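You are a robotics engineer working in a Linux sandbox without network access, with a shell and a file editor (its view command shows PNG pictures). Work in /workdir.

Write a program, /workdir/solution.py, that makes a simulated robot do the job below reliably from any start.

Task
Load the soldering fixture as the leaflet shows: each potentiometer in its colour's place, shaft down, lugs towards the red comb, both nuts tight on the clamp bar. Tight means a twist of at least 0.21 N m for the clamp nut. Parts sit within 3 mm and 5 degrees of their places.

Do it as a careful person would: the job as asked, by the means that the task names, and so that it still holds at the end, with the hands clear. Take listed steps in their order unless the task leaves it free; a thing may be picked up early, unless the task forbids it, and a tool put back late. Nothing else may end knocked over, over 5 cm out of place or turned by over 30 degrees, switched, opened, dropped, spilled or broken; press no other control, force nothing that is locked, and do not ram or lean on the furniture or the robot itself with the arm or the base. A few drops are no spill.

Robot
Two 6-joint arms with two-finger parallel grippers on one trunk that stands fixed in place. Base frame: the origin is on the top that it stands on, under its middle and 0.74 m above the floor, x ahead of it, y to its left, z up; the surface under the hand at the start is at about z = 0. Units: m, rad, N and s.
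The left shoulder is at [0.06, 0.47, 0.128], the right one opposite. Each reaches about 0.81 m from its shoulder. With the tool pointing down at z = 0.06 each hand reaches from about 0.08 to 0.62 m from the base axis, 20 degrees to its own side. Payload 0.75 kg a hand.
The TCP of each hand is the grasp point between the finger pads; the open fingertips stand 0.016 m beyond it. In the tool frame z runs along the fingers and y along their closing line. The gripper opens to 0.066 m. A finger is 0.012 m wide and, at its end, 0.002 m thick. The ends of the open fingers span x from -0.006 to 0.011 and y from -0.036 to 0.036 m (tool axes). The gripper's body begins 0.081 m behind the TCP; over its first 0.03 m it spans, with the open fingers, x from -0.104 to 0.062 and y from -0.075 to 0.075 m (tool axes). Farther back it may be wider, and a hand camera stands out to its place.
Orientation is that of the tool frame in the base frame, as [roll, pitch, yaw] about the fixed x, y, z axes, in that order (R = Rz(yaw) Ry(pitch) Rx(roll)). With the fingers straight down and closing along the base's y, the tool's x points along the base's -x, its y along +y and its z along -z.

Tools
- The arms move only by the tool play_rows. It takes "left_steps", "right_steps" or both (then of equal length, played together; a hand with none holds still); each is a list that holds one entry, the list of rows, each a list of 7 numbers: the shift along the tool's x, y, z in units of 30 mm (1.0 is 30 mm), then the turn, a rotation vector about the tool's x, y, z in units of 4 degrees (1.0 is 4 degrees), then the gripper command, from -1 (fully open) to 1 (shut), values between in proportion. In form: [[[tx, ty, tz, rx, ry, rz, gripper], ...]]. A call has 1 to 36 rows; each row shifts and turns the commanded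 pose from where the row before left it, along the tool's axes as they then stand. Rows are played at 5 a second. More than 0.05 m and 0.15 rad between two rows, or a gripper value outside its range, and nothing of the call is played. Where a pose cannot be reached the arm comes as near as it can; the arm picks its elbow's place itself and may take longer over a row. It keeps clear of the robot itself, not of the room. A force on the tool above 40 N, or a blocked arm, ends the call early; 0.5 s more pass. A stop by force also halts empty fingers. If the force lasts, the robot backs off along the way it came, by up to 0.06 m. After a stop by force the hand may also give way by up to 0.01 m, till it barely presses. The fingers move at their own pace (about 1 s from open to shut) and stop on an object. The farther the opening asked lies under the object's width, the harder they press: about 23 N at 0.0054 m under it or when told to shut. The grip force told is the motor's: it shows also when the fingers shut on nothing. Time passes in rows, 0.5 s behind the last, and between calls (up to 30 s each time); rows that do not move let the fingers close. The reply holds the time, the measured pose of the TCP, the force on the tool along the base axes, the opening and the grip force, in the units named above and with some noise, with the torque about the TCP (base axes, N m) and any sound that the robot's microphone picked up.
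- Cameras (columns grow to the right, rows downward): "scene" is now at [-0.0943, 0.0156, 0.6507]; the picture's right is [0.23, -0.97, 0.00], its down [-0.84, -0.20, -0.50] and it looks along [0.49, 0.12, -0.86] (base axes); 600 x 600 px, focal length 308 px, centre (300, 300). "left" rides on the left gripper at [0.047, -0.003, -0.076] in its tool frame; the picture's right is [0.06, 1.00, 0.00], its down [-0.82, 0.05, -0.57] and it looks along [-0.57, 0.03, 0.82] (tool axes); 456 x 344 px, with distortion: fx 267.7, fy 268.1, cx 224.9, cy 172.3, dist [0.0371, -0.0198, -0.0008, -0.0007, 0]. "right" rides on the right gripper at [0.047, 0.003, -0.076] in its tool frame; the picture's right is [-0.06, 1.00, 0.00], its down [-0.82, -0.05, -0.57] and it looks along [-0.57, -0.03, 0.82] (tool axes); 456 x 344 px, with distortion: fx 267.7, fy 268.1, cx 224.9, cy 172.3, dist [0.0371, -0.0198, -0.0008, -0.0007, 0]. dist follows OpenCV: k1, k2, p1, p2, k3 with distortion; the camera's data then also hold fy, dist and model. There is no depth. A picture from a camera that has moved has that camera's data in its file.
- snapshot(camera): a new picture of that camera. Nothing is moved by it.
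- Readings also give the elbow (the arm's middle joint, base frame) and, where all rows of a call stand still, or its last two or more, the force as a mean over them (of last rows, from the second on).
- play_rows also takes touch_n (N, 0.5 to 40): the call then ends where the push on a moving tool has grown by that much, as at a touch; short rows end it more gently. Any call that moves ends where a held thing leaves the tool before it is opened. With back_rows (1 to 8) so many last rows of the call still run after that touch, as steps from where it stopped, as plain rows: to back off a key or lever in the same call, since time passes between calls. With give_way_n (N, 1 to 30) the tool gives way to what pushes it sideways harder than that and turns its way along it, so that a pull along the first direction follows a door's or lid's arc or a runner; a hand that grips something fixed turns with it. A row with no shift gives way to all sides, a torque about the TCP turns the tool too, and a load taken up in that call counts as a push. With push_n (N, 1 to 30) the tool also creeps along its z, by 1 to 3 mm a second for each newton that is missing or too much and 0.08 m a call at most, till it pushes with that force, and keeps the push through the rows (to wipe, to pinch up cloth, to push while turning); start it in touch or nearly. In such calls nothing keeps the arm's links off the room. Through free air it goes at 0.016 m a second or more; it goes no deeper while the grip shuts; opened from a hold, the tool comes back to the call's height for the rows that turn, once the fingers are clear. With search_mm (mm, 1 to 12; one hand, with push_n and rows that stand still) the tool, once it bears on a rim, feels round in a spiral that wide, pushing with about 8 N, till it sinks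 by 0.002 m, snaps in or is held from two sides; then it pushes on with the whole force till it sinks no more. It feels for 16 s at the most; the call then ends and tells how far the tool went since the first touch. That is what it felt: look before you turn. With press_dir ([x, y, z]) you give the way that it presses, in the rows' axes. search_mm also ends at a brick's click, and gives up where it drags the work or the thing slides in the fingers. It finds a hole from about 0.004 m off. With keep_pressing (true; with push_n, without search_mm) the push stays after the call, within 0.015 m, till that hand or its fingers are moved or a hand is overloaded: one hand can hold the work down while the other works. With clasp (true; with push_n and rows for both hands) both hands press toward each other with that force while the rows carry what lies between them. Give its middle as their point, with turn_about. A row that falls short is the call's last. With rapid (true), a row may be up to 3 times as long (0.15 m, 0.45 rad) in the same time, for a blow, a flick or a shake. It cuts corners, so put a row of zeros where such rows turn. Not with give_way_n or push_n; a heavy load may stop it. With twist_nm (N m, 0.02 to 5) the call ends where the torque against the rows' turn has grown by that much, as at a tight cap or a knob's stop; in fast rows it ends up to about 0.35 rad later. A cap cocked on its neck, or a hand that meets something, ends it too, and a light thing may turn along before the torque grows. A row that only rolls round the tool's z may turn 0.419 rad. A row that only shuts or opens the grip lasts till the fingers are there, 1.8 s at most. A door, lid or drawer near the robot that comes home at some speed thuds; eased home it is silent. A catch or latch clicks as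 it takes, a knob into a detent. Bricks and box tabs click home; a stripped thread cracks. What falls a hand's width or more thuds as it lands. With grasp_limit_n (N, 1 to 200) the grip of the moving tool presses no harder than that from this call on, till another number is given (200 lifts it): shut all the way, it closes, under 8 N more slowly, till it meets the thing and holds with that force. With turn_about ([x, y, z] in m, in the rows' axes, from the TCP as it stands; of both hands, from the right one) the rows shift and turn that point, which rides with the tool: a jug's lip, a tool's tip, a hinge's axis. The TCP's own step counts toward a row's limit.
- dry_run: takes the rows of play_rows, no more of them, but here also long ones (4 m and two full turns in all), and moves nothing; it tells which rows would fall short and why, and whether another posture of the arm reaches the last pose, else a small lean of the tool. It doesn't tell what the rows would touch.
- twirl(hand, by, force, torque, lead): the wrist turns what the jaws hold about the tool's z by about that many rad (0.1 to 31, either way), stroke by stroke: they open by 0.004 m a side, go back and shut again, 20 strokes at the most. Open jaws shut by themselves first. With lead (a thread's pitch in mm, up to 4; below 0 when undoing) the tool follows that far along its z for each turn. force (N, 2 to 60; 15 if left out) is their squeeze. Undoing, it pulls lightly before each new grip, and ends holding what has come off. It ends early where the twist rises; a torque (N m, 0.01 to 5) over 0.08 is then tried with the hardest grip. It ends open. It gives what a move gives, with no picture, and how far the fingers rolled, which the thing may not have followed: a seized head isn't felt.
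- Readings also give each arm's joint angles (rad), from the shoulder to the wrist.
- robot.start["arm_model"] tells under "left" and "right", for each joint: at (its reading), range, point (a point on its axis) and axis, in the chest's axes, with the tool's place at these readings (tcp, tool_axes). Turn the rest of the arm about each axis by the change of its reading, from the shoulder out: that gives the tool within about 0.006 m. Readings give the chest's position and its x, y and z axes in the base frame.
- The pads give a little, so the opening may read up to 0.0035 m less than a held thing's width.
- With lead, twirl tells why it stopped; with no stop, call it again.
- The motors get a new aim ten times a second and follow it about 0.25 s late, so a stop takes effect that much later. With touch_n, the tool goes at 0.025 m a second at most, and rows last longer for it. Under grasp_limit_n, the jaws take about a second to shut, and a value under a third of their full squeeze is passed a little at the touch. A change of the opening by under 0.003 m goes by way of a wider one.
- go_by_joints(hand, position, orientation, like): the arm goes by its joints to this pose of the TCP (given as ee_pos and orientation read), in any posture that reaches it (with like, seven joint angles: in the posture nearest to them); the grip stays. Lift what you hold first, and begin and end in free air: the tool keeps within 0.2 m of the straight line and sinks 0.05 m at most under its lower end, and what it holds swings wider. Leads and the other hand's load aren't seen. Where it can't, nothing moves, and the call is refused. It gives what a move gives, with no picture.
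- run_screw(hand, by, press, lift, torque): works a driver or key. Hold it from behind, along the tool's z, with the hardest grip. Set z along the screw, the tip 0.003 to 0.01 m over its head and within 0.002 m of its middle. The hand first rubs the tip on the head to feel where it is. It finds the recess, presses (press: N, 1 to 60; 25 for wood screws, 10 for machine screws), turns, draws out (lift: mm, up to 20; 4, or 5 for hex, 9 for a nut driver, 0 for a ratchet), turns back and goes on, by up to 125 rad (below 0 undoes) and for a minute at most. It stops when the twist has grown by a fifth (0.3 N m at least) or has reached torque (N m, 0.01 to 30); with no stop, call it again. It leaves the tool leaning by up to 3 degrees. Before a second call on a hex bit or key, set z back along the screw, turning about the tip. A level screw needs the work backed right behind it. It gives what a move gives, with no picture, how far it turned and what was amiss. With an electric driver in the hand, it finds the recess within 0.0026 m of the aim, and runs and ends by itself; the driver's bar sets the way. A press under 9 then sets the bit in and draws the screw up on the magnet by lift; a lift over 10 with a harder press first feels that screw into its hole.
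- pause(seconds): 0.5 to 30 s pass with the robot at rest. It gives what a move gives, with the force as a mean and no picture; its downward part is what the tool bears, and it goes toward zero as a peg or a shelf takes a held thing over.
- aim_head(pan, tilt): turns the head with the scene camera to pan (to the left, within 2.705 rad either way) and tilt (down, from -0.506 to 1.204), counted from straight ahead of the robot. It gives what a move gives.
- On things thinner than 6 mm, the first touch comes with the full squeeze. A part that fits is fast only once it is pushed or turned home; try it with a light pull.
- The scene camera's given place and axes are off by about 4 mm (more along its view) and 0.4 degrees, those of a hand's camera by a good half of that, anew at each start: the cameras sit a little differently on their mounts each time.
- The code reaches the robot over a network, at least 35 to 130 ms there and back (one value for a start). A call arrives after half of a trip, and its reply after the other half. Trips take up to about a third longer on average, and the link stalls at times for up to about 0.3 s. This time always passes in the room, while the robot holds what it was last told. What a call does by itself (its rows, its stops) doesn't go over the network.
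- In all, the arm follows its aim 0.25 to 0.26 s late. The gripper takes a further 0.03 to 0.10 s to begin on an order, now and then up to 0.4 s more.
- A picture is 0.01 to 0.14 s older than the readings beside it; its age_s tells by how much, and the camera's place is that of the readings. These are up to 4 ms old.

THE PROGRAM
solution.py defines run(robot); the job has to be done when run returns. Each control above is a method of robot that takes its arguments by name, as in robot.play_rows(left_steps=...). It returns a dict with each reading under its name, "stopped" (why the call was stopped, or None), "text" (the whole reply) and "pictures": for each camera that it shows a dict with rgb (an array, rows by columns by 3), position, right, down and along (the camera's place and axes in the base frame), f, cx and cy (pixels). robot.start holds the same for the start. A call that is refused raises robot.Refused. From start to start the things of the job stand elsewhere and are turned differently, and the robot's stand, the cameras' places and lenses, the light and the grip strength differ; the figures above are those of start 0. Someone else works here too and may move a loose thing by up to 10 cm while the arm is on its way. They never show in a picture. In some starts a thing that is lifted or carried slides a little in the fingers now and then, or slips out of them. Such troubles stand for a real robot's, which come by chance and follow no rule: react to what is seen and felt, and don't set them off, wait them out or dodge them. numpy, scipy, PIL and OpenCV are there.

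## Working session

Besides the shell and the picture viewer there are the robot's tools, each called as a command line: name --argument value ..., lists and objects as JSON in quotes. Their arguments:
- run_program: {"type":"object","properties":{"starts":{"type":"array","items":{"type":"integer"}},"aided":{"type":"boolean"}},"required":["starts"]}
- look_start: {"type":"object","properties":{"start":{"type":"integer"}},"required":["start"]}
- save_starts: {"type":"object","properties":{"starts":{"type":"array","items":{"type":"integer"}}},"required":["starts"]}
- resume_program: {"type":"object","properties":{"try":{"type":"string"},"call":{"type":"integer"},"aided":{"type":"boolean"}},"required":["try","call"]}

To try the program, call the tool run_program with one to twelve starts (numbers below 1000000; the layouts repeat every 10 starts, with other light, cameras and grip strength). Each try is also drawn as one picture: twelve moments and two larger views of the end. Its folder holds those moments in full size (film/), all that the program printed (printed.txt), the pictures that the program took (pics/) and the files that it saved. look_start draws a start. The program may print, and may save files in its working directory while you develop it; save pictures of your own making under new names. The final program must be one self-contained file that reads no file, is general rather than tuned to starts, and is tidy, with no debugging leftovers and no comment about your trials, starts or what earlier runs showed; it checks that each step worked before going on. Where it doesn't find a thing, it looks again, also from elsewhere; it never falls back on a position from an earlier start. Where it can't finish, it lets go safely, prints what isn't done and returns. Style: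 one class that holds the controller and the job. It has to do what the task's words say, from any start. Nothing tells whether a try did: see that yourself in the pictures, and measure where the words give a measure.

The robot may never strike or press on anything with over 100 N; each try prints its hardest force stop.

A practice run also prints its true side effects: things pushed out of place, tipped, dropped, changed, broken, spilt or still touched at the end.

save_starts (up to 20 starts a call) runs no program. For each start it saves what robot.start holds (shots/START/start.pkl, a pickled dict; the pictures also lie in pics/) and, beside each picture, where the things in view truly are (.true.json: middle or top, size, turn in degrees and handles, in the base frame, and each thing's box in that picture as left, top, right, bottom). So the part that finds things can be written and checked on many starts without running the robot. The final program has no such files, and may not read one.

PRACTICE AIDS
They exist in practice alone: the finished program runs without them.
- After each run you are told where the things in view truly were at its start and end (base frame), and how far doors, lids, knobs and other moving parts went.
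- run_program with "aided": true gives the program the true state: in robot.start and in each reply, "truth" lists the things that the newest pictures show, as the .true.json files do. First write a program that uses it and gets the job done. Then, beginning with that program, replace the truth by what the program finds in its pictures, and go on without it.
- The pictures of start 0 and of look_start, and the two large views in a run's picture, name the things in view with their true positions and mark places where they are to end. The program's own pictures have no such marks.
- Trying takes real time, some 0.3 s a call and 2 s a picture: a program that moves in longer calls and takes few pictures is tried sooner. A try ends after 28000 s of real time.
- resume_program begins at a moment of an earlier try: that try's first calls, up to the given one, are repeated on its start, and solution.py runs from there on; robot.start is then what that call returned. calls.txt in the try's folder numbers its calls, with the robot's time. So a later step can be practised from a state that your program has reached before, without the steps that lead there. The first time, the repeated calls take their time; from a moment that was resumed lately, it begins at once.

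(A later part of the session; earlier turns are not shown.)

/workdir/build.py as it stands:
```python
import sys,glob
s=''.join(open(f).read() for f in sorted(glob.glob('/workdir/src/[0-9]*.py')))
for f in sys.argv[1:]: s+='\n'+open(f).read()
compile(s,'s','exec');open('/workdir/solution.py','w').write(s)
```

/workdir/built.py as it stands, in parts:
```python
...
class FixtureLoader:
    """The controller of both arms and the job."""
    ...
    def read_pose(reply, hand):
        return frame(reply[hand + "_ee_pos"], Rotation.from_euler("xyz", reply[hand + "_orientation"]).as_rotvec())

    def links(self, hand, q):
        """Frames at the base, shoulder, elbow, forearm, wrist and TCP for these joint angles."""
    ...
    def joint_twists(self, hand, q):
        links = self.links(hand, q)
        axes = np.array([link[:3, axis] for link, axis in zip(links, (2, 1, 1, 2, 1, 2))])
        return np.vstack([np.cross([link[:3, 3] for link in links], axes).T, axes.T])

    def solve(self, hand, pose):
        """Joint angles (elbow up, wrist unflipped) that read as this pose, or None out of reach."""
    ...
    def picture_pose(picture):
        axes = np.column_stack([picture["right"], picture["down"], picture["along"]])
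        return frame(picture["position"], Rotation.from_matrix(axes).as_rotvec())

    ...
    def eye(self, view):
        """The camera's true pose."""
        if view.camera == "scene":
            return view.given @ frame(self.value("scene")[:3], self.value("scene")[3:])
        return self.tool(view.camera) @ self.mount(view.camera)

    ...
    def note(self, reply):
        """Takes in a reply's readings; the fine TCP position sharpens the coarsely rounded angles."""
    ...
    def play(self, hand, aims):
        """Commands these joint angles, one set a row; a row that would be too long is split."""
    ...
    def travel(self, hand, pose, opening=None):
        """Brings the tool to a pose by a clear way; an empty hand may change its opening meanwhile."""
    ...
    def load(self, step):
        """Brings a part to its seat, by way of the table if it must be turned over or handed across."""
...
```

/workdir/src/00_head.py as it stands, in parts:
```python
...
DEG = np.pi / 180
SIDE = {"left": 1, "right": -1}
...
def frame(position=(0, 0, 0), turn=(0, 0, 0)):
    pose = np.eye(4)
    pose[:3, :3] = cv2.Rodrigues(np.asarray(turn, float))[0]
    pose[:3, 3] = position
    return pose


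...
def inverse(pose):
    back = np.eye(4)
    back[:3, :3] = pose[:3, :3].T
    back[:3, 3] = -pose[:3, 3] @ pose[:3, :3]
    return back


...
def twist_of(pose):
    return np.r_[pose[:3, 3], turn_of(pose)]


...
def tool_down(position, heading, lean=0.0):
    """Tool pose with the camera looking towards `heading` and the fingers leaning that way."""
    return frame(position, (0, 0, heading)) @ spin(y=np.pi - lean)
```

```bash
cd /workdir && cat > a6.py <<'EOF'
import pickle,sys,numpy as np
from dbg import *
np.set_printoptions(precision=1,suppress=True,linewidth=200,formatter={'float':lambda v:f'{v:6.1f}'})
def series(path):
    s,log=pickle.load(open(path,'rb'))
    L=FixtureLoader(SimpleNamespace(start=s))
    aim={h:None for h in SIDE};out={h:[] for h in SIDE}
    for i,(n,k,r) in enumerate(log):
        if 'left_ee_pos' not in r: continue
        L.note(r)
        if n=='go_by_joints':
            aim[k['hand']]=frame(k['position'],Rotation.from_euler('xyz',k['orientation']).as_rotvec())
            h=k['hand'];out[h].append((i+1,[L.solve(h,aim[h])],L.arms[h].q.copy(),np.array(r[h+'_wrist_force']),r['t']))
        if n=='play_rows':
            for h in SIDE:
                if h+'_steps' in k and aim[h] is not None:
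                    A=[]
                    for row in k[h+'_steps'][0]:
                        aim[h]=aim[h]@frame(np.multiply(row[:3],.03),np.multiply(row[3:6],4*DEG));A.append(L.solve(h,aim[h]))
                    out[h].append((i+1,A,L.arms[h].q.copy(),np.array(r[h+'_wrist_force']),r['t']))
    return L,out
if __name__=='__main__':
    L,out=series(sys.argv[1]);h=sys.argv[2]
    pa=pq=None
    for c,A,q,F,t in out[h]:
        if pa is not None:
            print(f'{c:4d} n{len(A):2d} da',(A[-1]-pa).clip(-.99,.99)*1e3,'dq',(q-pq).clip(-.99,.99)*1e3,'lag',(q-A[-1])*1e3)
        pa,pq=A[-1],q
EOF
python a6.py runs/006_start0/log.pkl left
```

```text
  14 n 7 da [-335.6  243.3  -74.8 -139.0   53.5 -348.6] dq [-330.4  224.9  -59.6 -134.7   47.4 -343.0] lag [   4.5   -7.6   21.8    5.6   -5.1    5.8]
  16 n17 da [ 225.9 -259.1  557.7  -93.6 -559.7  990.0] dq [ 215.2 -229.4  531.4  -96.4 -547.9  990.0] lag [  -6.1   22.2   -4.5    2.8    6.7   -5.3]
  18 n17 da [-231.2  379.3 -314.7  134.3  246.0 -990.0] dq [-225.4  360.2 -296.7  128.9  233.5 -990.0] lag [  -0.3    3.1   13.5   -2.6   -5.7    4.5]
  20 n11 da [-745.3  337.5 -444.0  411.8 -367.2 -355.1] dq [-741.9  344.9 -453.4  410.2 -352.5 -357.9] lag [   3.1   10.5    4.1   -4.2    9.0    1.7]
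  22 n30 da [ -92.8  639.9 -882.2 -109.1  437.3  990.0] dq [ -94.0  649.7 -894.7 -102.9  438.4  990.0] lag [   1.9   20.2   -8.5    2.0   10.1   -2.7]
  25 n33 da [ 990.0 -990.0  990.0 -163.0  195.0 -990.0] dq [ 990.0 -990.0  990.0 -163.3  183.3 -990.0] lag [ -12.5   17.7    6.5    1.7   -1.6   -7.0]
  27 n33 da [-990.0  990.0 -990.0  162.3 -192.6  990.0] dq [-990.0  990.0 -990.0  158.8 -185.4  990.0] lag [   0.3    8.8    9.6   -1.8    5.6   -5.6]
  30 n33 da [ 990.0 -990.0  990.0 -162.9  203.0 -990.0] dq [ 990.0 -990.0  990.0 -160.0  199.4 -990.0] lag [  -2.2   29.6   -7.6    1.0    2.0    4.4]
  54 n20 da [-990.0  518.3  171.7   -7.8 -690.5  256.9] dq [-990.0  493.4  173.4   -8.3 -684.1  251.7] lag [   4.3    4.8   -5.9    0.5    8.3   -0.9]
  57 n 2 da [   7.7   10.8   12.4    9.1   -7.2   -9.0] dq [   5.6   12.3    8.6    7.4   -4.3   -2.0] lag [   2.1    6.3   -9.6   -1.2   11.2    6.1]
  58 n 5 da [  -7.5   39.1   30.7    1.4  -70.5   -1.6] dq [  -4.6   36.7   34.9    1.3  -78.9   -7.4] lag [   5.1    3.9   -5.4   -1.3    2.8    0.2]
  59 n 2 da [   0.0    2.3    0.0    1.1    5.2    9.7] dq [  -0.1    4.8    2.3    0.3    6.3    8.9] lag [   4.9    6.4   -3.1   -2.2    3.9   -0.5]
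  60 n 2 da [   0.0    0.0  -17.6    1.1   -0.0   -6.3] dq [  -2.9    0.2   -2.4    3.6   -1.8   -5.4] lag [   2.0    6.6   12.1    0.3    2.1    0.4]
  61 n 2 da [   3.5    0.0   -4.1   -4.7    0.7    3.6] dq [   0.0    0.4   -5.8   -2.3   -0.2    2.1] lag [  -1.4    7.0   10.3    2.7    1.2   -1.1]
  62 n 2 da [   2.7    1.2    0.0    0.0    5.2   -2.7] dq [   1.1   -0.1   -7.0   -3.0   10.4    0.0] lag [  -3.0    5.7    3.3   -0.3    6.4    1.7]
  63 n 1 da [   0.0    0.0    0.0    0.0    0.0    0.0] dq [   0.8    0.6   -1.4   -0.6    2.1   -3.4] lag [  -2.3    6.3    1.9   -0.9    8.5   -1.8]
  64 n 6 da [   0.9  -84.1  -42.3    0.0   84.3    0.0] dq [   3.1  -45.7  -39.7    0.2   81.8    7.4] lag [  -0.0   44.7    4.4   -0.7    6.0    5.6]
  65 n33 da [ 399.2  -79.1   91.3   -8.6   -6.3 -990.0] dq [ 399.8  -86.9   82.4   -9.9   -7.6 -990.0] lag [   0.6   36.8   -4.4   -2.1    4.7    6.6]
  70 n 7 da [  -2.8   59.5  -14.0    3.9  -17.0    5.7] dq [  -1.0   28.0   -3.0    5.6  -16.0   -1.1] lag [   2.4    5.4    6.6   -0.4    5.7   -0.3]
  74 n 2 da [   0.0  -35.0   20.5    1.4  -19.3   -5.7] dq [  -0.3    0.4    4.2    4.5  -13.3   -2.8] lag [   2.2   40.8   -9.7    2.8   11.7    2.6]
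  75 n 2 da [   6.3   -0.0    4.3   -7.5   -4.4   10.3] dq [   3.4   -1.3    7.8  -10.1   -9.8   10.0] lag [  -0.8   39.5   -6.1    0.2    6.2    2.3]
  76 n 2 da [   0.0   -0.0    0.0    4.6    0.0   -5.7] dq [   0.6   -2.1    2.3    6.6   -2.4  -12.8] lag [  -0.2   37.4   -3.8    2.2    3.8   -4.8]
  77 n 2 da [  -6.0    0.0    0.0    2.8   -3.2   -2.3] dq [  -1.4    0.0    1.4   -0.3   -7.0    4.3] lag [   4.4   37.5   -2.4   -1.0   -0.0    1.8]
  78 n 2 da [  -3.0    0.0   -0.0    4.9    1.8    2.2] dq [  -0.3   -0.4    1.2    0.3   -0.5    4.8] lag [   7.1   37.0   -1.2   -5.5   -2.3    4.4]
  79 n 1 da [  -3.3   -0.0    0.0    6.0    3.0  -10.0] dq [  -7.7   -2.6    2.6   10.7    5.5  -13.4] lag [   2.7   34.5    1.3   -0.9    0.2    0.9]
  80 n 4 da [   0.0   46.6   -0.0   -0.0    0.0    0.0] dq [  -0.8   12.3   -0.2   -0.6   -3.2    2.6] lag [   1.9    0.2    1.1   -1.5   -3.0    3.5]
  81 n 6 da [  13.2   24.0   18.5  -14.8  -43.6   13.0] dq [   6.9   24.7    9.2   -9.3  -31.8    5.7] lag [  -4.5    0.8   -8.2    4.0    8.9   -3.8]
  82 n 1 da [   0.0    0.0    0.0    0.0    0.0    0.0] dq [   3.0    2.9    1.9   -0.0   -2.8    1.9] lag [  -1.5    3.8   -6.3    4.0    6.1   -1.9]
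  83 n 8 da [  -0.1  -85.3  -51.0    5.0   91.6   -2.9] dq [   2.4  -50.3  -41.3    1.2   88.8    5.3] lag [   1.0   38.8    3.4    0.2    3.2    6.4]
  86 n11 da [ 347.4  170.1 -291.8    1.2  156.4  348.1] dq [ 346.8  133.6 -285.5    1.6  152.3  342.0] lag [   0.4    2.3    9.8    0.7   -0.8    0.2]
  88 n29 da [  20.7  -59.0  170.1  -46.1 -265.1  990.0] dq [  20.4  -52.6  151.4  -47.7 -257.4  990.0] lag [   0.0    8.7   -8.9   -0.9    6.9    5.4]
  90 n 5 da [   2.6   28.6   53.4   -4.7  -93.5    8.6] dq [   1.8   26.8   57.4    0.8  -96.0    3.4] lag [  -0.7    6.9   -4.9    4.5    4.4    0.1]
  91 n 1 da [   0.0    2.0   -0.0   -3.7   -4.4    3.6] dq [   0.1    0.6    0.9   -3.8   -3.0    1.2] lag [  -0.7    5.5   -4.0    4.3    5.8   -2.2]
  92 n 1 da [   0.0    0.9    0.0   -0.0   -2.6    2.5] dq [   0.0    0.4    0.4    0.0   -0.3    0.0] lag [  -0.7    5.0   -3.6    4.3    8.2   -4.7]
  93 n 1 da [  -0.0   -0.0    0.0    0.0   -2.7    2.5] dq [  -0.4    2.0   -0.2    1.5   -4.1    0.3] lag [  -1.0    7.0   -3.8    5.9    6.8   -6.9]
  94 n 1 da [   0.0    0.0    0.0    0.0    0.0    0.0] dq [   0.5    0.7   -0.3   -4.6    0.3    2.7] lag [  -0.6    7.6   -4.2    1.3    7.1   -4.2]
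  95 n 6 da [   0.0  -76.8  -53.7    0.4   87.8   -9.9] dq [  -0.1  -42.6  -42.1   -2.8   82.0   -0.8] lag [  -0.6   41.9    7.5   -2.0    1.3    4.9]
  96 n21 da [-783.0  451.2 -718.0   18.5  299.2  -66.7] dq [-780.9  421.7 -728.1   27.2  315.1  -74.9] lag [   1.4   12.3   -2.6    6.8   17.2   -3.4]
  98 n 6 da [  -2.1   36.3  -33.8   11.4   32.2    0.0] dq [  -1.3   30.9  -18.5    6.6    9.3   -0.8] lag [   2.3    6.9   12.6    2.1   -5.8   -4.2]
 100 n 2 da [   0.0   11.9  -19.4   -8.9   14.5   10.7] dq [  -0.3   13.4  -23.0   -6.1   19.7    7.8] lag [   2.0    8.4    8.9    4.8   -0.5   -7.1]
 101 n 2 da [   0.0    1.4   -2.0    7.6    0.0  -10.1] dq [   0.2    4.1   -4.6    0.6    1.6    1.5] lag [   2.2   11.1    6.2   -2.2    1.1    4.5]
 102 n 1 da [   0.0    0.0    0.0    2.8    2.6   -6.3] dq [  -0.0    0.3   -0.5    2.1    0.0   -6.2] lag [   2.2   11.4    5.8   -2.9   -1.5    4.5]
 103 n 1 da [   0.0    0.0    0.0    0.8    1.4    0.0] dq [   0.2    0.0   -0.0    0.0   -0.0    0.1] lag [   2.4   11.4    5.7   -3.7   -2.9    4.6]
 104 n 1 da [   0.0    0.0    0.0    0.4    1.4    0.0] dq [  -0.0    0.3   -0.3    0.1    0.4   -0.0] lag [   2.3   11.7    5.5   -4.0   -3.9    4.6]
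 105 n 1 da [   0.0    0.0    0.0    0.4    1.3   -0.0] dq [   0.2   -0.3    0.2   -0.3    0.6    0.1] lag [   2.5   11.4    5.7   -4.7   -4.5    4.7]
 106 n 3 da [   0.0   12.7    0.0    0.0   -0.0    0.0] dq [  -1.3    1.3    2.2    6.7   -0.8   -2.0] lag [   1.1   -0.1    7.9    2.0   -5.3    2.7]
 107 n 8 da [   2.1  -67.8  -18.4   -3.8   26.4   -1.9] dq [   0.6  -16.5  -26.3   -3.9   36.3   -4.5] lag [  -0.4   51.3    0.0    1.9    4.7    0.1]
 109 n 7 da [  -0.0   44.7   47.3   -1.0  -51.9   14.0] dq [  -0.0    8.1   40.1    1.7  -45.2   10.9] lag [  -0.4   14.7   -7.2    4.6   11.3   -2.9]
 111 n 2 da [   0.0  -45.2    0.0   -1.7   -5.3   -6.1] dq [  -0.1   -0.6    2.0   -4.7   -6.0   -4.0] lag [  -0.5   59.4   -5.2    1.6   10.6   -0.9]
 112 n 2 da [  -0.0   -6.8    9.3   10.3    0.0    4.9] dq [   0.5  -11.4    3.5    7.5   -0.4    6.7] lag [  -0.1   54.8  -11.0   -1.1   10.2    0.9]
 113 n 2 da [   0.0   45.3    4.4   -8.9    0.0   -3.4] dq [  -0.2    6.5    2.0   -5.1   -3.9   -5.9] lag [  -0.3   15.9  -13.4    2.6    6.2   -1.6]
 114 n 2 da [   0.0  -43.9    6.3    4.4   -0.0    0.0] dq [  -0.0   -6.5   10.3    5.6    0.5   -1.7] lag [  -0.3   53.3   -9.4    3.8    6.7   -3.3]
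 115 n 2 da [   0.0    0.0    0.0   -5.2   -8.3    3.5] dq [  -0.0   -3.9    6.3   -8.1   -5.6    7.9] lag [  -0.3   49.4   -3.1    1.0    9.5    1.1]
 116 n 2 da [   0.0    0.0    0.0    1.3   -5.1   -3.7] dq [  -0.1   -1.2    1.0   -0.1   -8.3   -5.2] lag [  -0.5   48.2   -2.1   -0.4    6.2   -0.4]
 117 n 4 da [   0.0   46.5    0.0    0.0    0.0    0.0] dq [   0.0    3.7    7.9    2.9  -12.6   -1.0] lag [  -0.4    5.4    5.8    2.5   -6.3   -1.4]
 118 n 7 da [   0.0   -9.0  -40.7    3.6   57.4   -1.5] dq [   0.1    9.2  -42.8    3.1   65.6   -0.1] lag [  -0.3   23.6    3.7    2.0    1.9    0.1]
 120 n 2 da [   0.8  -43.6   31.6   -4.1  -34.5   -0.0] dq [   0.3  -11.6   17.6   -5.4  -25.9    1.0] lag [  -0.8   55.7  -10.3    0.7   10.5    1.0]
 122 n 2 da [   0.0   35.5    0.0    0.7  -15.3    1.2] dq [   1.5   -2.3   11.3    1.8  -22.9    2.7] lag [   0.6   17.9    1.0    1.8    2.9    2.5]
 123 n 2 da [  -0.0    0.8   20.4   -2.2   -0.0   -0.9] dq [   0.4   -0.5    6.2    0.6    1.4   -0.3] lag [   1.0   16.6  -13.2    4.6    4.3    3.1]
 124 n 1 da [   0.0    2.1    1.4   -4.9    0.0   -0.0] dq [  -0.4    0.5   12.8   -4.9   -5.7    0.0] lag [   0.7   15.0   -1.9    4.6   -1.4    3.2]
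 125 n 2 da [   0.0  -41.3    0.0    2.4   -9.9   -0.4] dq [   0.6   -7.5    4.0   -2.3   -3.4    0.6] lag [   1.3   48.7    2.1   -0.1    5.1    4.1]
 126 n 2 da [   0.0    0.0    0.0    1.5   -6.2    2.2] dq [  -0.0   -3.1    5.4   -0.4  -12.8   -0.1] lag [   1.3   45.6    7.5   -2.0   -1.5    1.8]
 127 n 2 da [   0.0    0.0    0.0    2.0    5.3    0.4] dq [  -0.0   -0.5   -1.0    5.3    8.8    0.3] lag [   1.2   45.2    6.5    1.3    2.1    1.7]
 128 n 4 da [   0.0   47.0    0.0   -0.0   -0.0    0.0] dq [  -0.7   12.7   -8.4    1.7    3.0   -0.5] lag [   0.5   10.9   -1.9    3.1    5.0    1.2]
 129 n 7 da [  -2.2  -43.4  -44.8   -2.3   44.2   -6.0] dq [  -2.5    0.5  -36.9   -0.7   37.5   -3.9] lag [   0.2   54.8    6.0    4.6   -1.6    3.4]
 131 n 6 da [   2.1   43.5    0.0    5.2  -10.3    5.3] dq [  -0.1   -1.0   -1.3    2.5   -2.0   -0.4] lag [  -2.0   10.4    4.7    2.0    6.8   -2.3]
 133 n 1 da [   0.0   10.4    0.0    1.1  -11.1    4.4] dq [   0.1   10.5   -0.1    0.2   -9.0   -0.0] lag [  -1.8   10.6    4.7    1.0    8.9   -6.8]
 134 n 2 da [   0.0    4.3    0.0    0.0   12.6    4.2] dq [   1.8    3.9   -1.8   -0.4    3.0   12.0] lag [  -0.0   10.2    2.9    0.6   -0.8    1.0]
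 135 n 2 da [   0.0    1.4   -0.0   -7.8    4.9   -7.4] dq [   0.2    0.7    0.4   -5.1    2.6   -1.2] lag [   0.2    9.5    3.3    3.3   -3.1    7.2]
 136 n 1 da [   0.0    0.5    0.0    0.0    1.8   -1.0] dq [   0.2    0.1    2.0   -0.1    2.8   -6.8] lag [   0.4    9.1    5.3    3.2   -2.1    1.4]
 137 n 2 da [   0.0    0.8   -3.6   -0.0    0.0    8.3] dq [  -0.1   -0.0    0.0   -0.3    0.0    2.0] lag [   0.3    8.3    8.9    2.9   -2.0   -4.8]
 138 n 2 da [   0.0    0.8   -3.0    2.6    0.0    2.7] dq [  -0.6    3.3   -4.3    2.1    2.2    3.0] lag [  -0.3   10.7    7.6    2.3    0.1   -4.5]
 139 n 3 da [   0.0   10.3   -0.0   -0.0    0.0    0.0] dq [   0.1    9.8   -1.5   -0.4   -1.7    0.6] lag [  -0.1   10.2    6.0    2.0   -1.6   -3.9]
 140 n 8 da [  -2.0   -0.0   71.4    3.3  -88.3   -7.8] dq [  -1.2   -0.9   50.7    3.1  -73.4   -3.7] lag [   0.6    9.3  -14.6    1.8   13.3    0.2]
 141 n 1 da [   0.0    0.0    0.0    0.0    0.0    0.0] dq [   0.1   -0.4   12.3    0.2  -10.3   -0.0] lag [   0.7    8.9   -2.3    1.9    3.0    0.2]
 142 n 6 da [   0.0  -67.9  -62.1    0.1   80.7   -2.4] dq [  -0.6  -25.0  -46.1    0.6   70.1   -0.9] lag [   0.1   51.8   13.7    2.5   -7.6    1.7]
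```

```bash
cd /workdir && cat > a7.py <<'EOF'
from a6 import *
L,out=series(sys.argv[1]);h=sys.argv[2]
s,log=pickle.load(open(sys.argv[1],'rb'))
T=[];G=[];C=[];DQ=[]
pq=None
for c,A,q,F,t in out[h]:
    r=log[c-1][2];M=np.array(r[h+'_wrist_torque']);p=L.links(h,q)[-1][:3,3]
    tw=L.joint_twists(h,q);tau=tw[:3].T@F+tw[3:].T@(M+np.cross(p,F))
    T.append(tau);G.append((q-A[-1])*1e3);C.append(c);DQ.append((q-pq)*1e3 if pq is not None else q*0);pq=q
T=np.array(T);G=np.array(G)
for j in range(6):
    k=np.polyfit(G[:,j],T[:,j],1);print(j,'slope Nm/rad',k[0]*1e3,'off',k[1],'corr',np.corrcoef(G[:,j],T[:,j])[0,1])
np.set_printoptions(formatter={'float':lambda v:f'{v:6.2f}'})
for c,t,g,d in zip(C,T,G,DQ): print(c,'tau',t,'lag',g.round(1),'dq',d.clip(-99,99).round(1))
EOF
python a7.py runs/006_start0/log.pkl left
```

```text
0 slope Nm/rad 18.33118057150827 off 0.015585658766515296 corr 0.18712879477879654
1 slope Nm/rad 24.13575252272257 off -0.5122832773998311 corr 0.3634011413899392
2 slope Nm/rad 97.65601035906366 off -0.041508597079797364 corr 0.6014286175736371
3 slope Nm/rad 2.6035249560118356 off -0.005925600866613262 corr 0.0690229394785776
4 slope Nm/rad -10.306493895175391 off 0.11630609244830527 corr -0.07357139208498673
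5 slope Nm/rad 0.10110660338112944 off -0.0023758539434190306 corr 0.01755074823862612
13 tau [ -0.05   0.25   0.24  -0.05  -0.03  -0.04] lag [ -0.70  10.80   6.60   1.30   1.00   0.30] dq [ -0.00  -0.00   0.00  -0.00   0.00  -0.00]
14 tau [ -0.04   0.23   0.99   0.11   0.35  -0.01] lag [  4.50  -7.60  21.80   5.60  -5.10   5.80] dq [-99.00  99.00 -59.60 -99.00  47.40 -99.00]
16 tau [  0.02   0.10  -0.85  -0.07  -0.56   0.03] lag [ -6.10  22.20  -4.50   2.80   6.70  -5.30] dq [ 99.00 -99.00  99.00 -96.40 -99.00  99.00]
18 tau [  0.31   0.18   1.19   0.29   0.54  -0.02] lag [ -0.30   3.10  13.50  -2.60  -5.70   4.50] dq [-99.00  99.00 -99.00  99.00  99.00 -99.00]
20 tau [  0.19   0.10   1.19  -0.10   0.89  -0.01] lag [  3.10  10.50   4.10  -4.20   9.00   1.70] dq [-99.00  99.00 -99.00  99.00 -99.00 -99.00]
22 tau [  0.31   0.93   1.80   0.00   1.70  -0.02] lag [  1.90  20.20  -8.50   2.00  10.10  -2.70] dq [-94.00  99.00 -99.00 -99.00  99.00  99.00]
25 tau [ -0.12  -0.06  -1.27  -0.08  -0.81  -0.02] lag [-12.50  17.70   6.50   1.70  -1.60  -7.00] dq [ 99.00 -99.00  99.00 -99.00  99.00 -99.00]
27 tau [  0.39   0.98   1.79  -0.03   1.68   0.01] lag [  0.30   8.80   9.60  -1.80   5.60  -5.60] dq [-99.00  99.00 -99.00  99.00 -99.00  99.00]
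30 tau [ -0.04  -0.10  -1.05  -0.06  -0.65  -0.01] lag [ -2.20  29.60  -7.60   1.00   2.00   4.40] dq [ 99.00 -99.00  99.00 -99.00  99.00 -99.00]
54 tau [  0.22  -0.71  -0.68   0.09  -0.05  -0.02] lag [  4.30   4.80  -5.90   0.50   8.30  -0.90] dq [-99.00  99.00  99.00  -8.30 -99.00  99.00]
57 tau [ -0.46  -0.45  -0.43  -0.17  -0.00   0.01] lag [  2.10   6.30  -9.60  -1.20  11.20   6.10] dq [  5.60  12.30   8.60   7.40  -4.30  -2.00]
58 tau [  0.11  -0.35  -0.12   0.04   0.15   0.01] lag [  5.10   3.90  -5.40  -1.30   2.80   0.20] dq [ -4.60  36.70  34.90   1.30 -78.90  -7.40]
59 tau [  0.49  -0.67  -0.33   0.22   0.04  -0.01] lag [  4.90   6.40  -3.10  -2.20   3.90  -0.50] dq [ -0.10   4.80   2.30   0.30   6.30   8.90]
60 tau [  0.35   0.32   1.17   0.12   0.65   0.00] lag [  2.00   6.60  12.10   0.30   2.10   0.40] dq [ -2.90   0.20  -2.40   3.60  -1.80  -5.40]
61 tau [  0.13   0.34   1.34   0.05   0.70   0.01] lag [ -1.40   7.00  10.30   2.70   1.20  -1.10] dq [  0.00   0.40  -5.80  -2.30  -0.20   2.10]
62 tau [ -0.06   0.05   1.05  -0.03   0.62  -0.00] lag [ -3.00   5.70   3.30  -0.30   6.40   1.70] dq [  1.10  -0.10  -7.00  -3.00  10.40   0.00]
63 tau [  0.20   0.19   0.69   0.03   0.44  -0.01] lag [ -2.30   6.30   1.90  -0.90   8.50  -1.80] dq [  0.80   0.60  -1.40  -0.60   2.10  -3.40]
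64 tau [ -0.27   1.34   0.76  -0.14  -0.18  -0.02] lag [ -0.00  44.70   4.40  -0.70   6.00   5.60] dq [  3.10 -45.70 -39.70   0.20  81.80   7.40]
65 tau [ -0.01   0.81  -0.25   0.02  -0.57   0.03] lag [  0.60  36.80  -4.40  -2.10   4.70   6.60] dq [ 99.00 -86.90  82.40  -9.90  -7.60 -99.00]
70 tau [  0.06   0.62   1.32  -0.02   0.64  -0.02] lag [  2.40   5.40   6.60  -0.40   5.70  -0.30] dq [ -1.00  28.00  -3.00   5.60 -16.00  -1.10]
74 tau [  0.01   0.75  -0.81   0.03  -0.80  -0.02] lag [  2.20  40.80  -9.70   2.80  11.70   2.60] dq [ -0.30   0.40   4.20   4.50 -13.30  -2.80]
75 tau [ -0.18   0.07  -1.37  -0.09  -0.89  -0.02] lag [ -0.80  39.50  -6.10   0.20   6.20   2.30] dq [  3.40  -1.30   7.80 -10.10  -9.80  10.00]
76 tau [  0.04   0.87  -0.40   0.01  -0.63   0.01] lag [ -0.20  37.40  -3.80   2.20   3.80  -4.80] dq [  0.60  -2.10   2.30   6.60  -2.40 -12.80]
77 tau [ -0.21   0.47  -1.09  -0.04  -0.84   0.01] lag [  4.40  37.50  -2.40  -1.00  -0.00   1.80] dq [ -1.40   0.00   1.40  -0.30  -7.00   4.30]
78 tau [  0.18   0.40  -1.03   0.10  -0.78  -0.01] lag [  7.10  37.00  -1.20  -5.50  -2.30   4.40] dq [ -0.30  -0.40   1.20   0.30  -0.50   4.80]
79 tau [ -0.31   0.93   0.14  -0.18  -0.39   0.01] lag [  2.70  34.50   1.30  -0.90   0.20   0.90] dq [ -7.70  -2.60   2.60  10.70   5.50 -13.40]
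80 tau [ -0.02  -0.84  -0.31  -0.04   0.07  -0.00] lag [  1.90   0.20   1.10  -1.50  -3.00   3.50] dq [ -0.80  12.30  -0.20  -0.60  -3.20   2.60]
81 tau [ -0.10  -4.20  -2.98   0.03   0.07   0.01] lag [ -4.50   0.80  -8.20   4.00   8.90  -3.80] dq [  6.90  24.70   9.20  -9.30 -31.80   5.70]
82 tau [ -0.03  -0.53  -0.41  -0.06   0.04  -0.04] lag [ -1.50   3.80  -6.30   4.00   6.10  -1.90] dq [  3.00   2.90   1.90  -0.00  -2.80   1.90]
83 tau [ -0.01   0.95   0.79  -0.03  -0.00  -0.00] lag [  1.00  38.80   3.40   0.20   3.20   6.40] dq [  2.40 -50.30 -41.30   1.20  88.80   5.30]
86 tau [  0.04   0.12   1.17   0.01   0.72  -0.01] lag [  0.40   2.30   9.80   0.70  -0.80   0.20] dq [ 99.00  99.00 -99.00   1.60  99.00  99.00]
88 tau [ -0.07  -0.84  -0.94  -0.05  -0.21  -0.03] lag [  0.00   8.70  -8.90  -0.90   6.90   5.40] dq [ 20.40 -52.60  99.00 -47.70 -99.00  99.00]
90 tau [ -0.24  -0.83  -0.88  -0.14  -0.20  -0.04] lag [ -0.70   6.90  -4.90   4.50   4.40   0.10] dq [  1.80  26.80  57.40   0.80 -96.00   3.40]
91 tau [ -0.01  -0.71  -0.61  -0.02  -0.08  -0.01] lag [ -0.70   5.50  -4.00   4.30   5.80  -2.20] dq [  0.10   0.60   0.90  -3.80  -3.00   1.20]
92 tau [ -0.03  -0.67  -0.62  -0.03  -0.09   0.01] lag [ -0.70   5.00  -3.60   4.30   8.20  -4.70] dq [  0.00   0.40   0.40   0.00  -0.30   0.00]
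93 tau [  0.26  -0.67  -0.64   0.13  -0.11   0.02] lag [ -1.00   7.00  -3.80   5.90   6.80  -6.90] dq [ -0.40   2.00  -0.20   1.50  -4.10   0.30]
94 tau [  0.21  -2.22  -1.36   0.09  -0.00   0.01] lag [ -0.60   7.60  -4.20   1.30   7.10  -4.20] dq [  0.50   0.70  -0.30  -4.60   0.30   2.70]
95 tau [ -0.31   1.13   0.78  -0.12   0.08  -0.00] lag [ -0.60  41.90   7.50  -2.00   1.30   4.90] dq [ -0.10 -42.60 -42.10  -2.80  82.00  -0.80]
96 tau [  0.32   0.38   1.27   0.15   1.03   0.02] lag [  1.40  12.30  -2.60   6.80  17.20  -3.40] dq [-99.00  99.00 -99.00  27.20  99.00 -74.90]
98 tau [  0.31   0.48   1.64   0.07   1.26  -0.01] lag [  2.30   6.90  12.60   2.10  -5.80  -4.20] dq [ -1.30  30.90 -18.50   6.60   9.30  -0.80]
100 tau [  0.45   1.40   2.18   0.18   1.34   0.02] lag [  2.00   8.40   8.90   4.80  -0.50  -7.10] dq [ -0.30  13.40 -23.00  -6.10  19.70   7.80]
101 tau [ -0.46   0.90   1.68  -0.23   1.12  -0.03] lag [  2.20  11.10   6.20  -2.20   1.10   4.50] dq [  0.20   4.10  -4.60   0.60   1.60   1.50]
102 tau [ -0.26   0.01   0.71  -0.10   0.64   0.02] lag [  2.20  11.40   5.80  -2.90  -1.50   4.50] dq [ -0.00   0.30  -0.50   2.10   0.00  -6.20]
103 tau [  0.72   0.01   0.57   0.20   0.54   0.01] lag [  2.40  11.40   5.70  -3.70  -2.90   4.60] dq [  0.20   0.00  -0.00   0.00  -0.00   0.10]
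104 tau [ -0.17  -0.31  -0.39  -0.07  -0.15   0.00] lag [  2.30  11.70   5.50  -4.00  -3.90   4.60] dq [ -0.00   0.30  -0.30   0.10   0.40  -0.00]
105 tau [ -0.18  -0.24  -0.37  -0.08  -0.19   0.01] lag [  2.50  11.40   5.70  -4.70  -4.50   4.70] dq [  0.20  -0.30   0.20  -0.30   0.60   0.10]
106 tau [  0.12  -1.26  -1.01   0.02  -0.28  -0.03] lag [  1.10  -0.10   7.90   2.00  -5.30   2.70] dq [ -1.30   1.30   2.20   6.70  -0.80  -2.00]
107 tau [  0.12   1.19   1.00   0.03   0.32   0.02] lag [ -0.40  51.30   0.00   1.90   4.70   0.10] dq [  0.60 -16.50 -26.30  -3.90  36.30  -4.50]
109 tau [ -0.34   0.81   1.13  -0.14   0.65  -0.02] lag [ -0.40  14.70  -7.20   4.60  11.30  -2.90] dq [ -0.00   8.10  40.10   1.70 -45.20  10.90]
111 tau [  0.34   0.90   0.09   0.10  -0.38  -0.03] lag [ -0.50  59.40  -5.20   1.60  10.60  -0.90] dq [ -0.10  -0.60   2.00  -4.70  -6.00  -4.00]
112 tau [  0.01  -0.45  -1.88  -0.02  -1.48  -0.03] lag [ -0.10  54.80 -11.00  -1.10  10.20   0.90] dq [  0.50 -11.40   3.50   7.50  -0.40   6.70]
113 tau [  0.44  -0.47  -0.03   0.15   0.18   0.01] lag [ -0.30  15.90 -13.40   2.60   6.20  -1.60] dq [ -0.20   6.50   2.00  -5.10  -3.90  -5.90]
114 tau [ -0.04  -0.27  -1.81   0.01  -1.50   0.01] lag [ -0.30  53.30  -9.40   3.80   6.70  -3.30] dq [ -0.00  -6.50  10.30   5.60   0.50  -1.70]
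115 tau [ -0.16   0.56  -0.58  -0.02  -0.74   0.02] lag [ -0.30  49.40  -3.10   1.00   9.50   1.10] dq [ -0.00  -3.90   6.30  -8.10  -5.60   7.90]
116 tau [ -0.18   0.06  -0.92  -0.05  -0.83   0.03] lag [ -0.50  48.20  -2.10  -0.40   6.20  -0.40] dq [ -0.10  -1.20   1.00  -0.10  -8.30  -5.20]
117 tau [ -0.09  -0.78  -0.70  -0.02  -0.21  -0.03] lag [ -0.40   5.40   5.80   2.50  -6.30  -1.40] dq [  0.00   3.70   7.90   2.90 -12.60  -1.00]
118 tau [  0.04   1.16   1.73   0.03   1.02   0.03] lag [ -0.30  23.60   3.70   2.00   1.90   0.10] dq [  0.10   9.20 -42.80   3.10  65.60  -0.10]
120 tau [  0.01  -0.00  -1.57  -0.01  -1.39  -0.02] lag [ -0.80  55.70 -10.30   0.70  10.50   1.00] dq [  0.30 -11.60  17.60  -5.40 -25.90   1.00]
122 tau [  0.25   0.83   1.55   0.04   0.97  -0.01] lag [  0.60  17.90   1.00   1.80   2.90   2.50] dq [  1.50  -2.30  11.30   1.80 -22.90   2.70]
123 tau [  0.08  -0.86  -0.78   0.06  -0.37   0.04] lag [  1.00  16.60 -13.20   4.60   4.30   3.10] dq [  0.40  -0.50   6.20   0.60   1.40  -0.30]
124 tau [ -0.07  -1.03  -1.22  -0.02  -0.58   0.04] lag [  0.70  15.00  -1.90   4.60  -1.40   3.20] dq [ -0.40   0.50  12.80  -4.90  -5.70   0.00]
125 tau [ -0.01  -0.09  -1.38  -0.01  -1.16   0.01] lag [  1.30  48.70   2.10  -0.10   5.10   4.10] dq [  0.60  -7.50   4.00  -2.30  -3.40   0.60]
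126 tau [  0.52  -0.29  -1.77   0.14  -1.42  -0.02] lag [  1.30  45.60   7.50  -2.00  -1.50   1.80] dq [ -0.00  -3.10   5.40  -0.40 -12.80  -0.10]
127 tau [  0.06   0.85   0.67   0.01   0.14   0.05] lag [  1.20  45.20   6.50   1.30   2.10   1.70] dq [ -0.00  -0.50  -1.00   5.30   8.80   0.30]
128 tau [ -0.31  -0.02   0.62  -0.05   0.61   0.04] lag [  0.50  10.90  -1.90   3.10   5.00   1.20] dq [ -0.70  12.70  -8.40   1.70   3.00  -0.50]
129 tau [ -0.28   1.38   0.64  -0.08  -0.14   0.03] lag [  0.20  54.80   6.00   4.60  -1.60   3.40] dq [ -2.50   0.50 -36.90  -0.70  37.50  -3.90]
131 tau [ -0.30   0.30   1.15  -0.15   0.99  -0.01] lag [ -2.00  10.40   4.70   2.00   6.80  -2.30] dq [ -0.10  -1.00  -1.30   2.50  -2.00  -0.40]
133 tau [ -0.54   0.67   1.65  -0.23   1.26  -0.04] lag [ -1.80  10.60   4.70   1.00   8.90  -6.80] dq [  0.10  10.50  -0.10   0.20  -9.00  -0.00]
134 tau [  0.18   0.11   0.94   0.03   0.76  -0.03] lag [ -0.00  10.20   2.90   0.60  -0.80   1.00] dq [  1.80   3.90  -1.80  -0.40   3.00  12.00]
135 tau [ -0.28  -0.95  -0.84  -0.08  -0.33  -0.01] lag [  0.20   9.50   3.30   3.30  -3.10   7.20] dq [  0.20   0.70   0.40  -5.10   2.60  -1.20]
136 tau [ -0.06  -0.73   0.05  -0.07   0.35  -0.01] lag [  0.40   9.10   5.30   3.20  -2.10   1.40] dq [  0.20   0.10   2.00  -0.10   2.80  -6.80]
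137 tau [ -0.26   0.24   1.21  -0.15   0.99  -0.01] lag [  0.30   8.30   8.90   2.90  -2.00  -4.80] dq [ -0.10  -0.00   0.00  -0.30   0.00   2.00]
138 tau [  0.22   0.39   1.41   0.05   1.07  -0.01] lag [ -0.30  10.70   7.60   2.30   0.10  -4.50] dq [ -0.60   3.30  -4.30   2.10   2.20   3.00]
139 tau [ -0.03   0.27   1.34  -0.01   1.08   0.01] lag [ -0.10  10.20   6.00   2.00  -1.60  -3.90] dq [  0.10   9.80  -1.50  -0.40  -1.70   0.60]
140 tau [  0.24  -6.97  -3.71   0.07   0.05  -0.00] lag [  0.60   9.30 -14.60   1.80  13.30   0.20] dq [ -1.20  -0.90  50.70   3.10 -73.40  -3.70]
141 tau [  0.07  -0.52  -0.77   0.02  -0.40  -0.01] lag [  0.70   8.90  -2.30   1.90   3.00   0.20] dq [  0.10  -0.40  12.30   0.20 -10.30  -0.00]
142 tau [  0.31   1.37   0.87   0.11   0.10   0.00] lag [  0.10  51.80  13.70   2.50  -7.60   1.70] dq [ -0.60 -25.00 -46.10   0.60  70.10  -0.90]
```

```bash
cd /workdir && cat > a8.py <<'EOF'
from a6 import *
s,log=pickle.load(open(sys.argv[1],'rb'))
L=FixtureLoader(SimpleNamespace(start=s))
prev=None
for i,(n,k,r) in enumerate(log):
    if 'left_ee_pos' not in r: continue
    L.note(r)
    mv='left' if 'left_steps' in k or k.get('hand')=='left' else 'right'
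    idle='right' if mv=='left' else 'left'
    if prev and prev[0]==idle: age=0
    if prev:
        d=(L.arms[idle].q-prev[1][idle])*1e3
        if prev[0]==idle or np.abs(d).max()>1: print(i+1,idle,'idle', 'just stopped' if prev[0]==idle else '', round(r['t']-prev[2],1),d,(np.array(r[idle+'_ee_pos'])-prev[3][idle])*1e3)
    prev=(mv,{h:L.arms[h].q.copy() for h in SIDE},r['t'],{h:np.array(r[h+'_ee_pos']) for h in SIDE})
print(log[4][2].keys(), log[4][2]['text'])
# snapshot vs previous reading
for i,(n,k,r) in enumerate(log):
    if n=='snapshot' and k['camera'] in SIDE and log[i-1][0]=='play_rows' and k['camera']+'_steps' in log[i-1][1]:
        h=k['camera'];L.note(log[i-1][2]);q=L.arms[h].q.copy();p=r['pictures'][h]
        q2=L.solve(h,L.picture_pose(p)@inverse(L.arms[h].mount));print(i+1,h,(q2-q)*1e3,p.get('age_s'))
EOF
python a8.py runs/006_start0/log.pkl
```

```text
4 left idle  6.9 [   1.0   -0.1    0.1   -0.2    0.1    0.5] [   0.0    0.2    0.0]
13 right idle just stopped 0.7 [  -1.7    0.0   -3.1   -0.3    3.8   -0.4] [  -0.2   -0.6    0.9]
14 right idle  2.0 [   0.3   -0.9   -1.8   -0.0    0.1    0.1] [   0.1    0.1    0.8]
16 right idle  4.2 [  -1.1   -0.9   -3.0    0.4    1.3   -0.5] [   0.1   -0.2    1.1]
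18 right idle  4.2 [  -0.2   -2.4   -1.5    0.1    0.2   -0.1] [  -0.2   -0.1    1.1]
22 right idle  7.2 [   0.2   -2.0   -0.2   -0.1    0.0    0.1] [  -0.3    0.0    0.6]
25 right idle  7.8 [   0.4   -2.0    0.5   -0.7   -0.3   -0.4] [  -0.3   -0.1    0.4]
27 right idle  11.5 [  -1.8   -2.2   -0.6    0.8    0.1   -0.8] [  -0.2   -0.4    0.8]
30 right idle  7.8 [  -0.2   -1.3    0.2   -0.1   -0.1    0.4] [  -0.2   -0.1    0.3]
32 left idle just stopped 8.8 [   3.4   -3.0    4.0   -0.5    2.7    1.7] [  -1.5    1.1   -0.3]
35 left idle  2.2 [   0.2   -1.2    1.2    0.1   -0.5    0.1] [  -0.2    0.1    0.0]
42 left idle  6.0 [   1.0   -1.8    0.7   -0.6   -0.4    0.4] [  -0.3    0.2    0.3]
53 left idle  6.7 [   0.2   -1.1    0.1    0.1    0.3    0.1] [  -0.2    0.1    0.3]
54 right idle just stopped 4.9 [  -2.6   -3.0    4.8   -0.2    0.2   -0.3] [  -1.1   -1.0   -0.6]
57 right idle  1.4 [  -0.1   -0.1   -0.0   -0.1    1.0   -0.1] [  -0.2   -0.1    0.0]
64 right idle  1.7 [  -0.2   -1.4    0.4   -0.1    1.1   -0.1] [  -0.5   -0.2    0.3]
65 right idle  7.6 [  -0.5   -1.8    0.5    0.5    0.7    0.3] [  -0.5   -0.1    0.3]
66 left idle just stopped 3.8 [   0.3   -1.6    0.8   -0.0    1.5   -1.8] [  -0.1    0.5    0.4]
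70 right idle just stopped 2.5 [   2.0    1.3    3.5   -3.6   -2.1    3.8] [  -0.8   -0.5   -1.6]
74 right idle  1.5 [   0.2    0.1    1.6   -0.1   -1.4    0.2] [  -0.2   -0.2   -0.5]
85 left idle just stopped 4.0 [   0.7   -2.7   -1.9   -0.7    0.7   -0.4] [   0.4   -0.5    1.5]
86 right idle just stopped 3.1 [  -0.9   -1.2   -3.2    0.3    1.8   -0.4] [   0.0   -0.2    1.3]
88 right idle  8.0 [  -1.1   -3.8   -4.2   -0.1    1.1   -0.6] [  -0.1   -0.4    2.3]
96 right idle  5.2 [  -0.4   -1.7   -0.5   -0.2    0.5    0.3] [  -0.3   -0.2    0.6]
107 right idle  2.3 [  -1.1   -0.9    0.1    1.8   -0.5   -0.4] [  -0.1    0.0    0.2]
114 right idle  1.0 [  -0.2    0.0   -0.0    0.2    0.0   -1.1] [   0.0    0.0    0.0]
118 right idle  1.9 [   0.4   -1.1    0.6   -0.5   -0.8   -0.3] [  -0.1    0.0    0.1]
dict_keys(['stopped', 'text', 'taken', 'pictures']) taken
5 right [   0.5    2.2   -1.6   -1.7    0.6    0.2] 0.072
7 right [   0.7    0.5   -0.6   -2.5    0.4    1.7] 0.076
9 right [  -0.0    0.5   -0.5   -0.8   -0.6    1.4] 0.077
11 right [  -0.1    3.4   -4.0   -1.0   -1.4    0.6] 0.098
15 left [  -1.0    1.2   -1.3    0.8   -0.5   -0.7] 0.098
17 left [   4.3   -0.6    1.5    0.4    0.7    4.6] 0.071
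19 left [  -0.7    0.1   -0.7    1.9   -0.2   -1.5] 0.068
21 left [  -1.2   -1.1    2.3    1.7   -1.4   -1.7] 0.074
23 left [   2.1   -5.9   10.2    0.4   -3.7    1.1] 0.09
28 left [   2.2   -6.1   11.8    0.9   -5.1    0.9] 0.088
33 right [   1.1    0.1   -0.0   -2.2   -0.5    2.1] 0.078
43 right [  -0.2    5.6   -9.9   -2.2    2.8   -0.2] 0.086
55 left [   0.1   -2.5    4.6    0.9   -1.1   -0.5] 0.07
71 left [   1.9    2.3   -2.7    1.7    1.1    2.2] 0.097
84 left [   2.2    1.2   -2.1    1.7    1.3    0.5] 0.099
87 left [   1.7    3.7   -4.7    2.0    0.9    1.3] 0.089
89 left [   0.8   -2.1    3.4    0.5   -1.5    0.2] 0.074
97 left [   0.8   -4.0    7.2   -0.7   -3.8    1.1] 0.095
99 left [   0.2   -4.4    8.0    0.0   -3.4    0.2] 0.078
108 left [   0.2   -5.4   10.4    0.3   -5.4   -0.1] 0.088
110 left [   0.2   -4.6    8.6    0.3   -4.0    0.8] 0.075
119 left [  -0.1   -5.2   10.5    0.1   -4.6    0.6] 0.098
121 left [   0.2   -7.2   12.7    0.7   -6.0    0.3] 0.082
130 left [   0.1   -4.5    7.8    0.0   -2.5   -0.5] 0.071
132 left [  -0.3   -4.7    8.7    0.1   -3.3   -0.2] 0.09
143 left [   0.6   -5.5    9.4   -0.5   -3.4    0.8] 0.099
```

```bash
cd /workdir && cat > a9.py <<'EOF'
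from a6 import *
np.set_printoptions(formatter={'float':lambda v:f'{v:6.2f}'})
s,log=pickle.load(open(sys.argv[1],'rb'))
L=FixtureLoader(SimpleNamespace(start=s))
for h in SIDE:
    print(h,twist_of(L.arms[h].mount)*1e3, s[h+'_ee_pos'], s[h+'_orientation'], s[h+'_joint angles'], {k:v for k,v in s['pictures'][h].items() if k!='rgb'})
for i,(n,k,r) in enumerate(log):
    if n=='snapshot' and k['camera'] in SIDE and log[i-1][0]=='play_rows' and k['camera']+'_steps' in log[i-1][1]:
        h=k['camera'];rp=log[i-1][2];arm=L.arms[h];p=r['pictures'][h]
        q=arm.signs*np.array(rp[h+'_joint angles'])[arm.joints]
        rd=L.read_pose(rp,h)
        print(i+1,h,'fk->read',twist_of(inverse(L.links(h,q)[-1])@rd)*1e3,' read->pic',twist_of(inverse(rd)@L.picture_pose(p)@inverse(arm.mount))*1e3)
EOF
python a9.py runs/006_start0/log.pkl
```

```text
left [ 46.48  -2.23 -75.47 -490.52 -461.12 1459.53] [0.2985, 0.4189, 0.2836] [3.139, -0.005, -3.14] [0.211, -0.361, 0.0, 1.752, -0.002, 1.758, 0.213] {'position': array([  0.25,   0.42,   0.36]), 'right': array([ -0.06,   1.00,   0.00]), 'down': array([  0.82,   0.05,   0.57]), 'along': array([  0.57,   0.04,  -0.82]), 'f': 267.7, 'cx': 224.9, 'cy': 172.3, 'fy': 268.1, 'dist': array([  0.04,  -0.02,  -0.00,  -0.00,   0.00]), 'model': 'radial', 'age_s': 0.083}
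right [ 47.27   3.55 -75.48 -469.96 -497.31 1574.96] [0.396, -0.4703, 0.2045] [-3.14, -0.009, -3.138] [0.0, -0.068, 0.0, 1.73, -0.002, 1.491, -0.003] {'position': array([  0.35,  -0.47,   0.28]), 'right': array([  0.06,   1.00,  -0.00]), 'down': array([  0.82,  -0.05,   0.57]), 'along': array([  0.57,  -0.03,  -0.82]), 'f': 267.7, 'cx': 224.9, 'cy': 172.3, 'fy': 268.1, 'dist': array([  0.04,  -0.02,  -0.00,  -0.00,   0.00]), 'model': 'radial', 'age_s': 0.083}
5 right fk->read [  0.23   0.11  -0.45  -0.12  -0.84   1.49]  read->pic [ -0.44   0.10   0.40   1.61   0.33  -1.15]
7 right fk->read [ -0.52  -0.22  -0.18   0.87  -0.48   1.16]  read->pic [ -0.21   0.02  -0.02   0.63  -1.87  -0.37]
9 right fk->read [  0.19   0.09  -0.21  -0.06   0.96   0.11]  read->pic [ -0.32  -0.03   0.05   0.20  -1.61   1.17]
11 right fk->read [  0.03  -0.01  -0.25   0.60  -0.01  -0.17]  read->pic [ -1.03  -1.05   0.15   1.76  -1.23   0.53]
15 left fk->read [  0.28  -0.12  -0.72   0.73  -3.31  -1.19]  read->pic [ -0.35  -0.32  -0.03  -0.17  -0.05   1.12]
17 left fk->read [  0.04   0.23  -0.25   0.16  -1.47  -0.25]  read->pic [  1.18  -0.04   0.06  -0.33   1.61   0.11]
19 left fk->read [ -0.15  -0.07  -0.07   0.67  -0.32  -2.05]  read->pic [ -0.25   0.07  -0.15  -1.47  -1.57   0.17]
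21 left fk->read [ -0.00   0.24   0.15  -0.56   0.13  -1.91]  read->pic [  0.40  -0.06  -0.05  -0.17  -0.97   1.26]
23 left fk->read [  0.21  -0.34   0.06   0.10   0.04  -2.08]  read->pic [  1.10  -1.14  -0.11   1.83  -0.16   0.73]
28 left fk->read [  0.19   0.16  -0.28  -1.51   1.32  -0.72]  read->pic [  1.15  -1.23   0.22   1.52   0.01   0.13]
33 right fk->read [  0.31  -0.33   0.25   1.93   1.14   0.72]  read->pic [ -0.10   0.07   0.02   0.32  -1.28  -0.64]
43 right fk->read [  0.22  -0.02  -0.09  -0.41  -1.12   0.73]  read->pic [ -1.42  -0.65   0.16   2.41   0.08  -0.57]
55 left fk->read [  0.35  -0.04  -0.02  -0.39   1.22  -0.82]  read->pic [  1.17   0.08   0.26  -0.21   0.81   0.31]
71 left fk->read [  0.08  -0.06  -0.56   1.39  -0.28   0.29]  read->pic [  0.01  -1.15   0.20   0.41  -0.50   1.19]
84 left fk->read [  0.03  -0.09   0.16  -1.24  -0.75  -1.68]  read->pic [ -0.26  -1.18  -0.08   1.67  -0.55  -0.50]
87 left fk->read [ -0.20   0.04  -0.29   0.53  -0.32  -1.29]  read->pic [ -0.09  -1.56   0.29   0.86  -1.04   0.72]
89 left fk->read [ -0.23  -0.27  -0.27   0.35  -0.52  -1.03]  read->pic [  0.77   0.31  -0.03  -0.52  -0.43   0.18]
97 left fk->read [ -0.37  -0.83  -0.64  -0.38  -1.28  -0.11]  read->pic [  0.85   0.22  -0.08   1.13  -0.71   0.79]
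99 left fk->read [ -0.22  -0.56  -0.00  -0.07  -2.04  -2.51]  read->pic [  1.01   0.00  -0.14   0.68   1.33   1.63]
108 left fk->read [  0.41   0.47  -0.60  -1.35   0.44  -2.02]  read->pic [  1.07   0.02   0.07   0.44  -0.18   0.50]
110 left fk->read [ -0.09   0.47  -0.76  -1.26  -2.11  -2.17]  read->pic [  1.03  -0.00  -0.01   0.41   0.85   1.48]
119 left fk->read [ -0.40   0.64  -0.53  -1.00  -2.00  -0.70]  read->pic [  1.36  -0.28   0.20   0.18   0.60   0.78]
121 left fk->read [ -0.17   0.66  -0.14  -0.63  -1.46  -3.16]  read->pic [  1.52   0.01  -0.27  -0.45  -0.02   1.40]
130 left fk->read [ -0.06  -0.19  -0.16   1.71   0.18  -0.57]  read->pic [  1.13  -0.10  -0.22  -0.80   0.36  -0.42]
132 left fk->read [ -0.20  -0.10  -0.78   0.09  -1.16  -1.17]  read->pic [  1.14  -0.35  -0.05   0.08   0.49   0.81]
143 left fk->read [ -0.29  -0.05  -0.91   0.53  -0.30  -1.38]  read->pic [  1.34   0.06  -0.27   0.20  -0.74   0.74]
```

```bash
cd /workdir && cat > e2.py <<'EOF'
RESUME='/workdir/runs/006_start0/cp_21.pkl'
def experiment(L):
    h='left';arm=L.arms[h]
    L.travel(h, tool_down((0.27,0.12,0.16),-np.pi/2))
    def byj(aim):
        pose=L.links(h,aim)[-1];rd=np.zeros(7);rd[arm.joints]=arm.signs*aim
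        L.note(L.robot.go_by_joints(hand=h,position=pose[:3,3].tolist(),like=rd.tolist(),orientation=Rotation.from_matrix(pose[:3,:3]).as_euler('xyz').tolist()));arm.aim=aim
    def byr(aim): L.play(h,[aim])
    base=arm.aim.copy()
    for nm,f in (('rows',byr),('joints',byj)):
        for j,st in ((5,1.5),(2,3.0)):
            for k in [*range(1,11),*range(9,-1,-1)]:
                f(base+np.eye(6)[j]*k*st*1e-3);print(nm,j,k,round(L.robot.t,1),(arm.aim-base)*1e3,(arm.q-base)*1e3)
        st=np.array([1.5,6,3,1.5,1.5,1.5])*1e-3
        for k in [*range(1,13),*range(11,-1,-1)]:
            f(base+st*k);print(nm,'all',k,round(L.robot.t,1),(arm.aim-base)*1e3,(arm.q-base)*1e3)
    for s in (1,-1,1,-1):
        byr(base+s*st*6)
        print('step',round(L.robot.t,1),(arm.q-arm.aim)*1e3)
        for k in range(3): byr(arm.aim);print('  still',round(L.robot.t,1),(arm.q-arm.aim)*1e3)
        L.note(L.robot.pause(seconds=2));print('  pause',round(L.robot.t,1),(arm.q-arm.aim)*1e3)
EOF
python build.py dev.py e2.py
```

```text
(no output)
```

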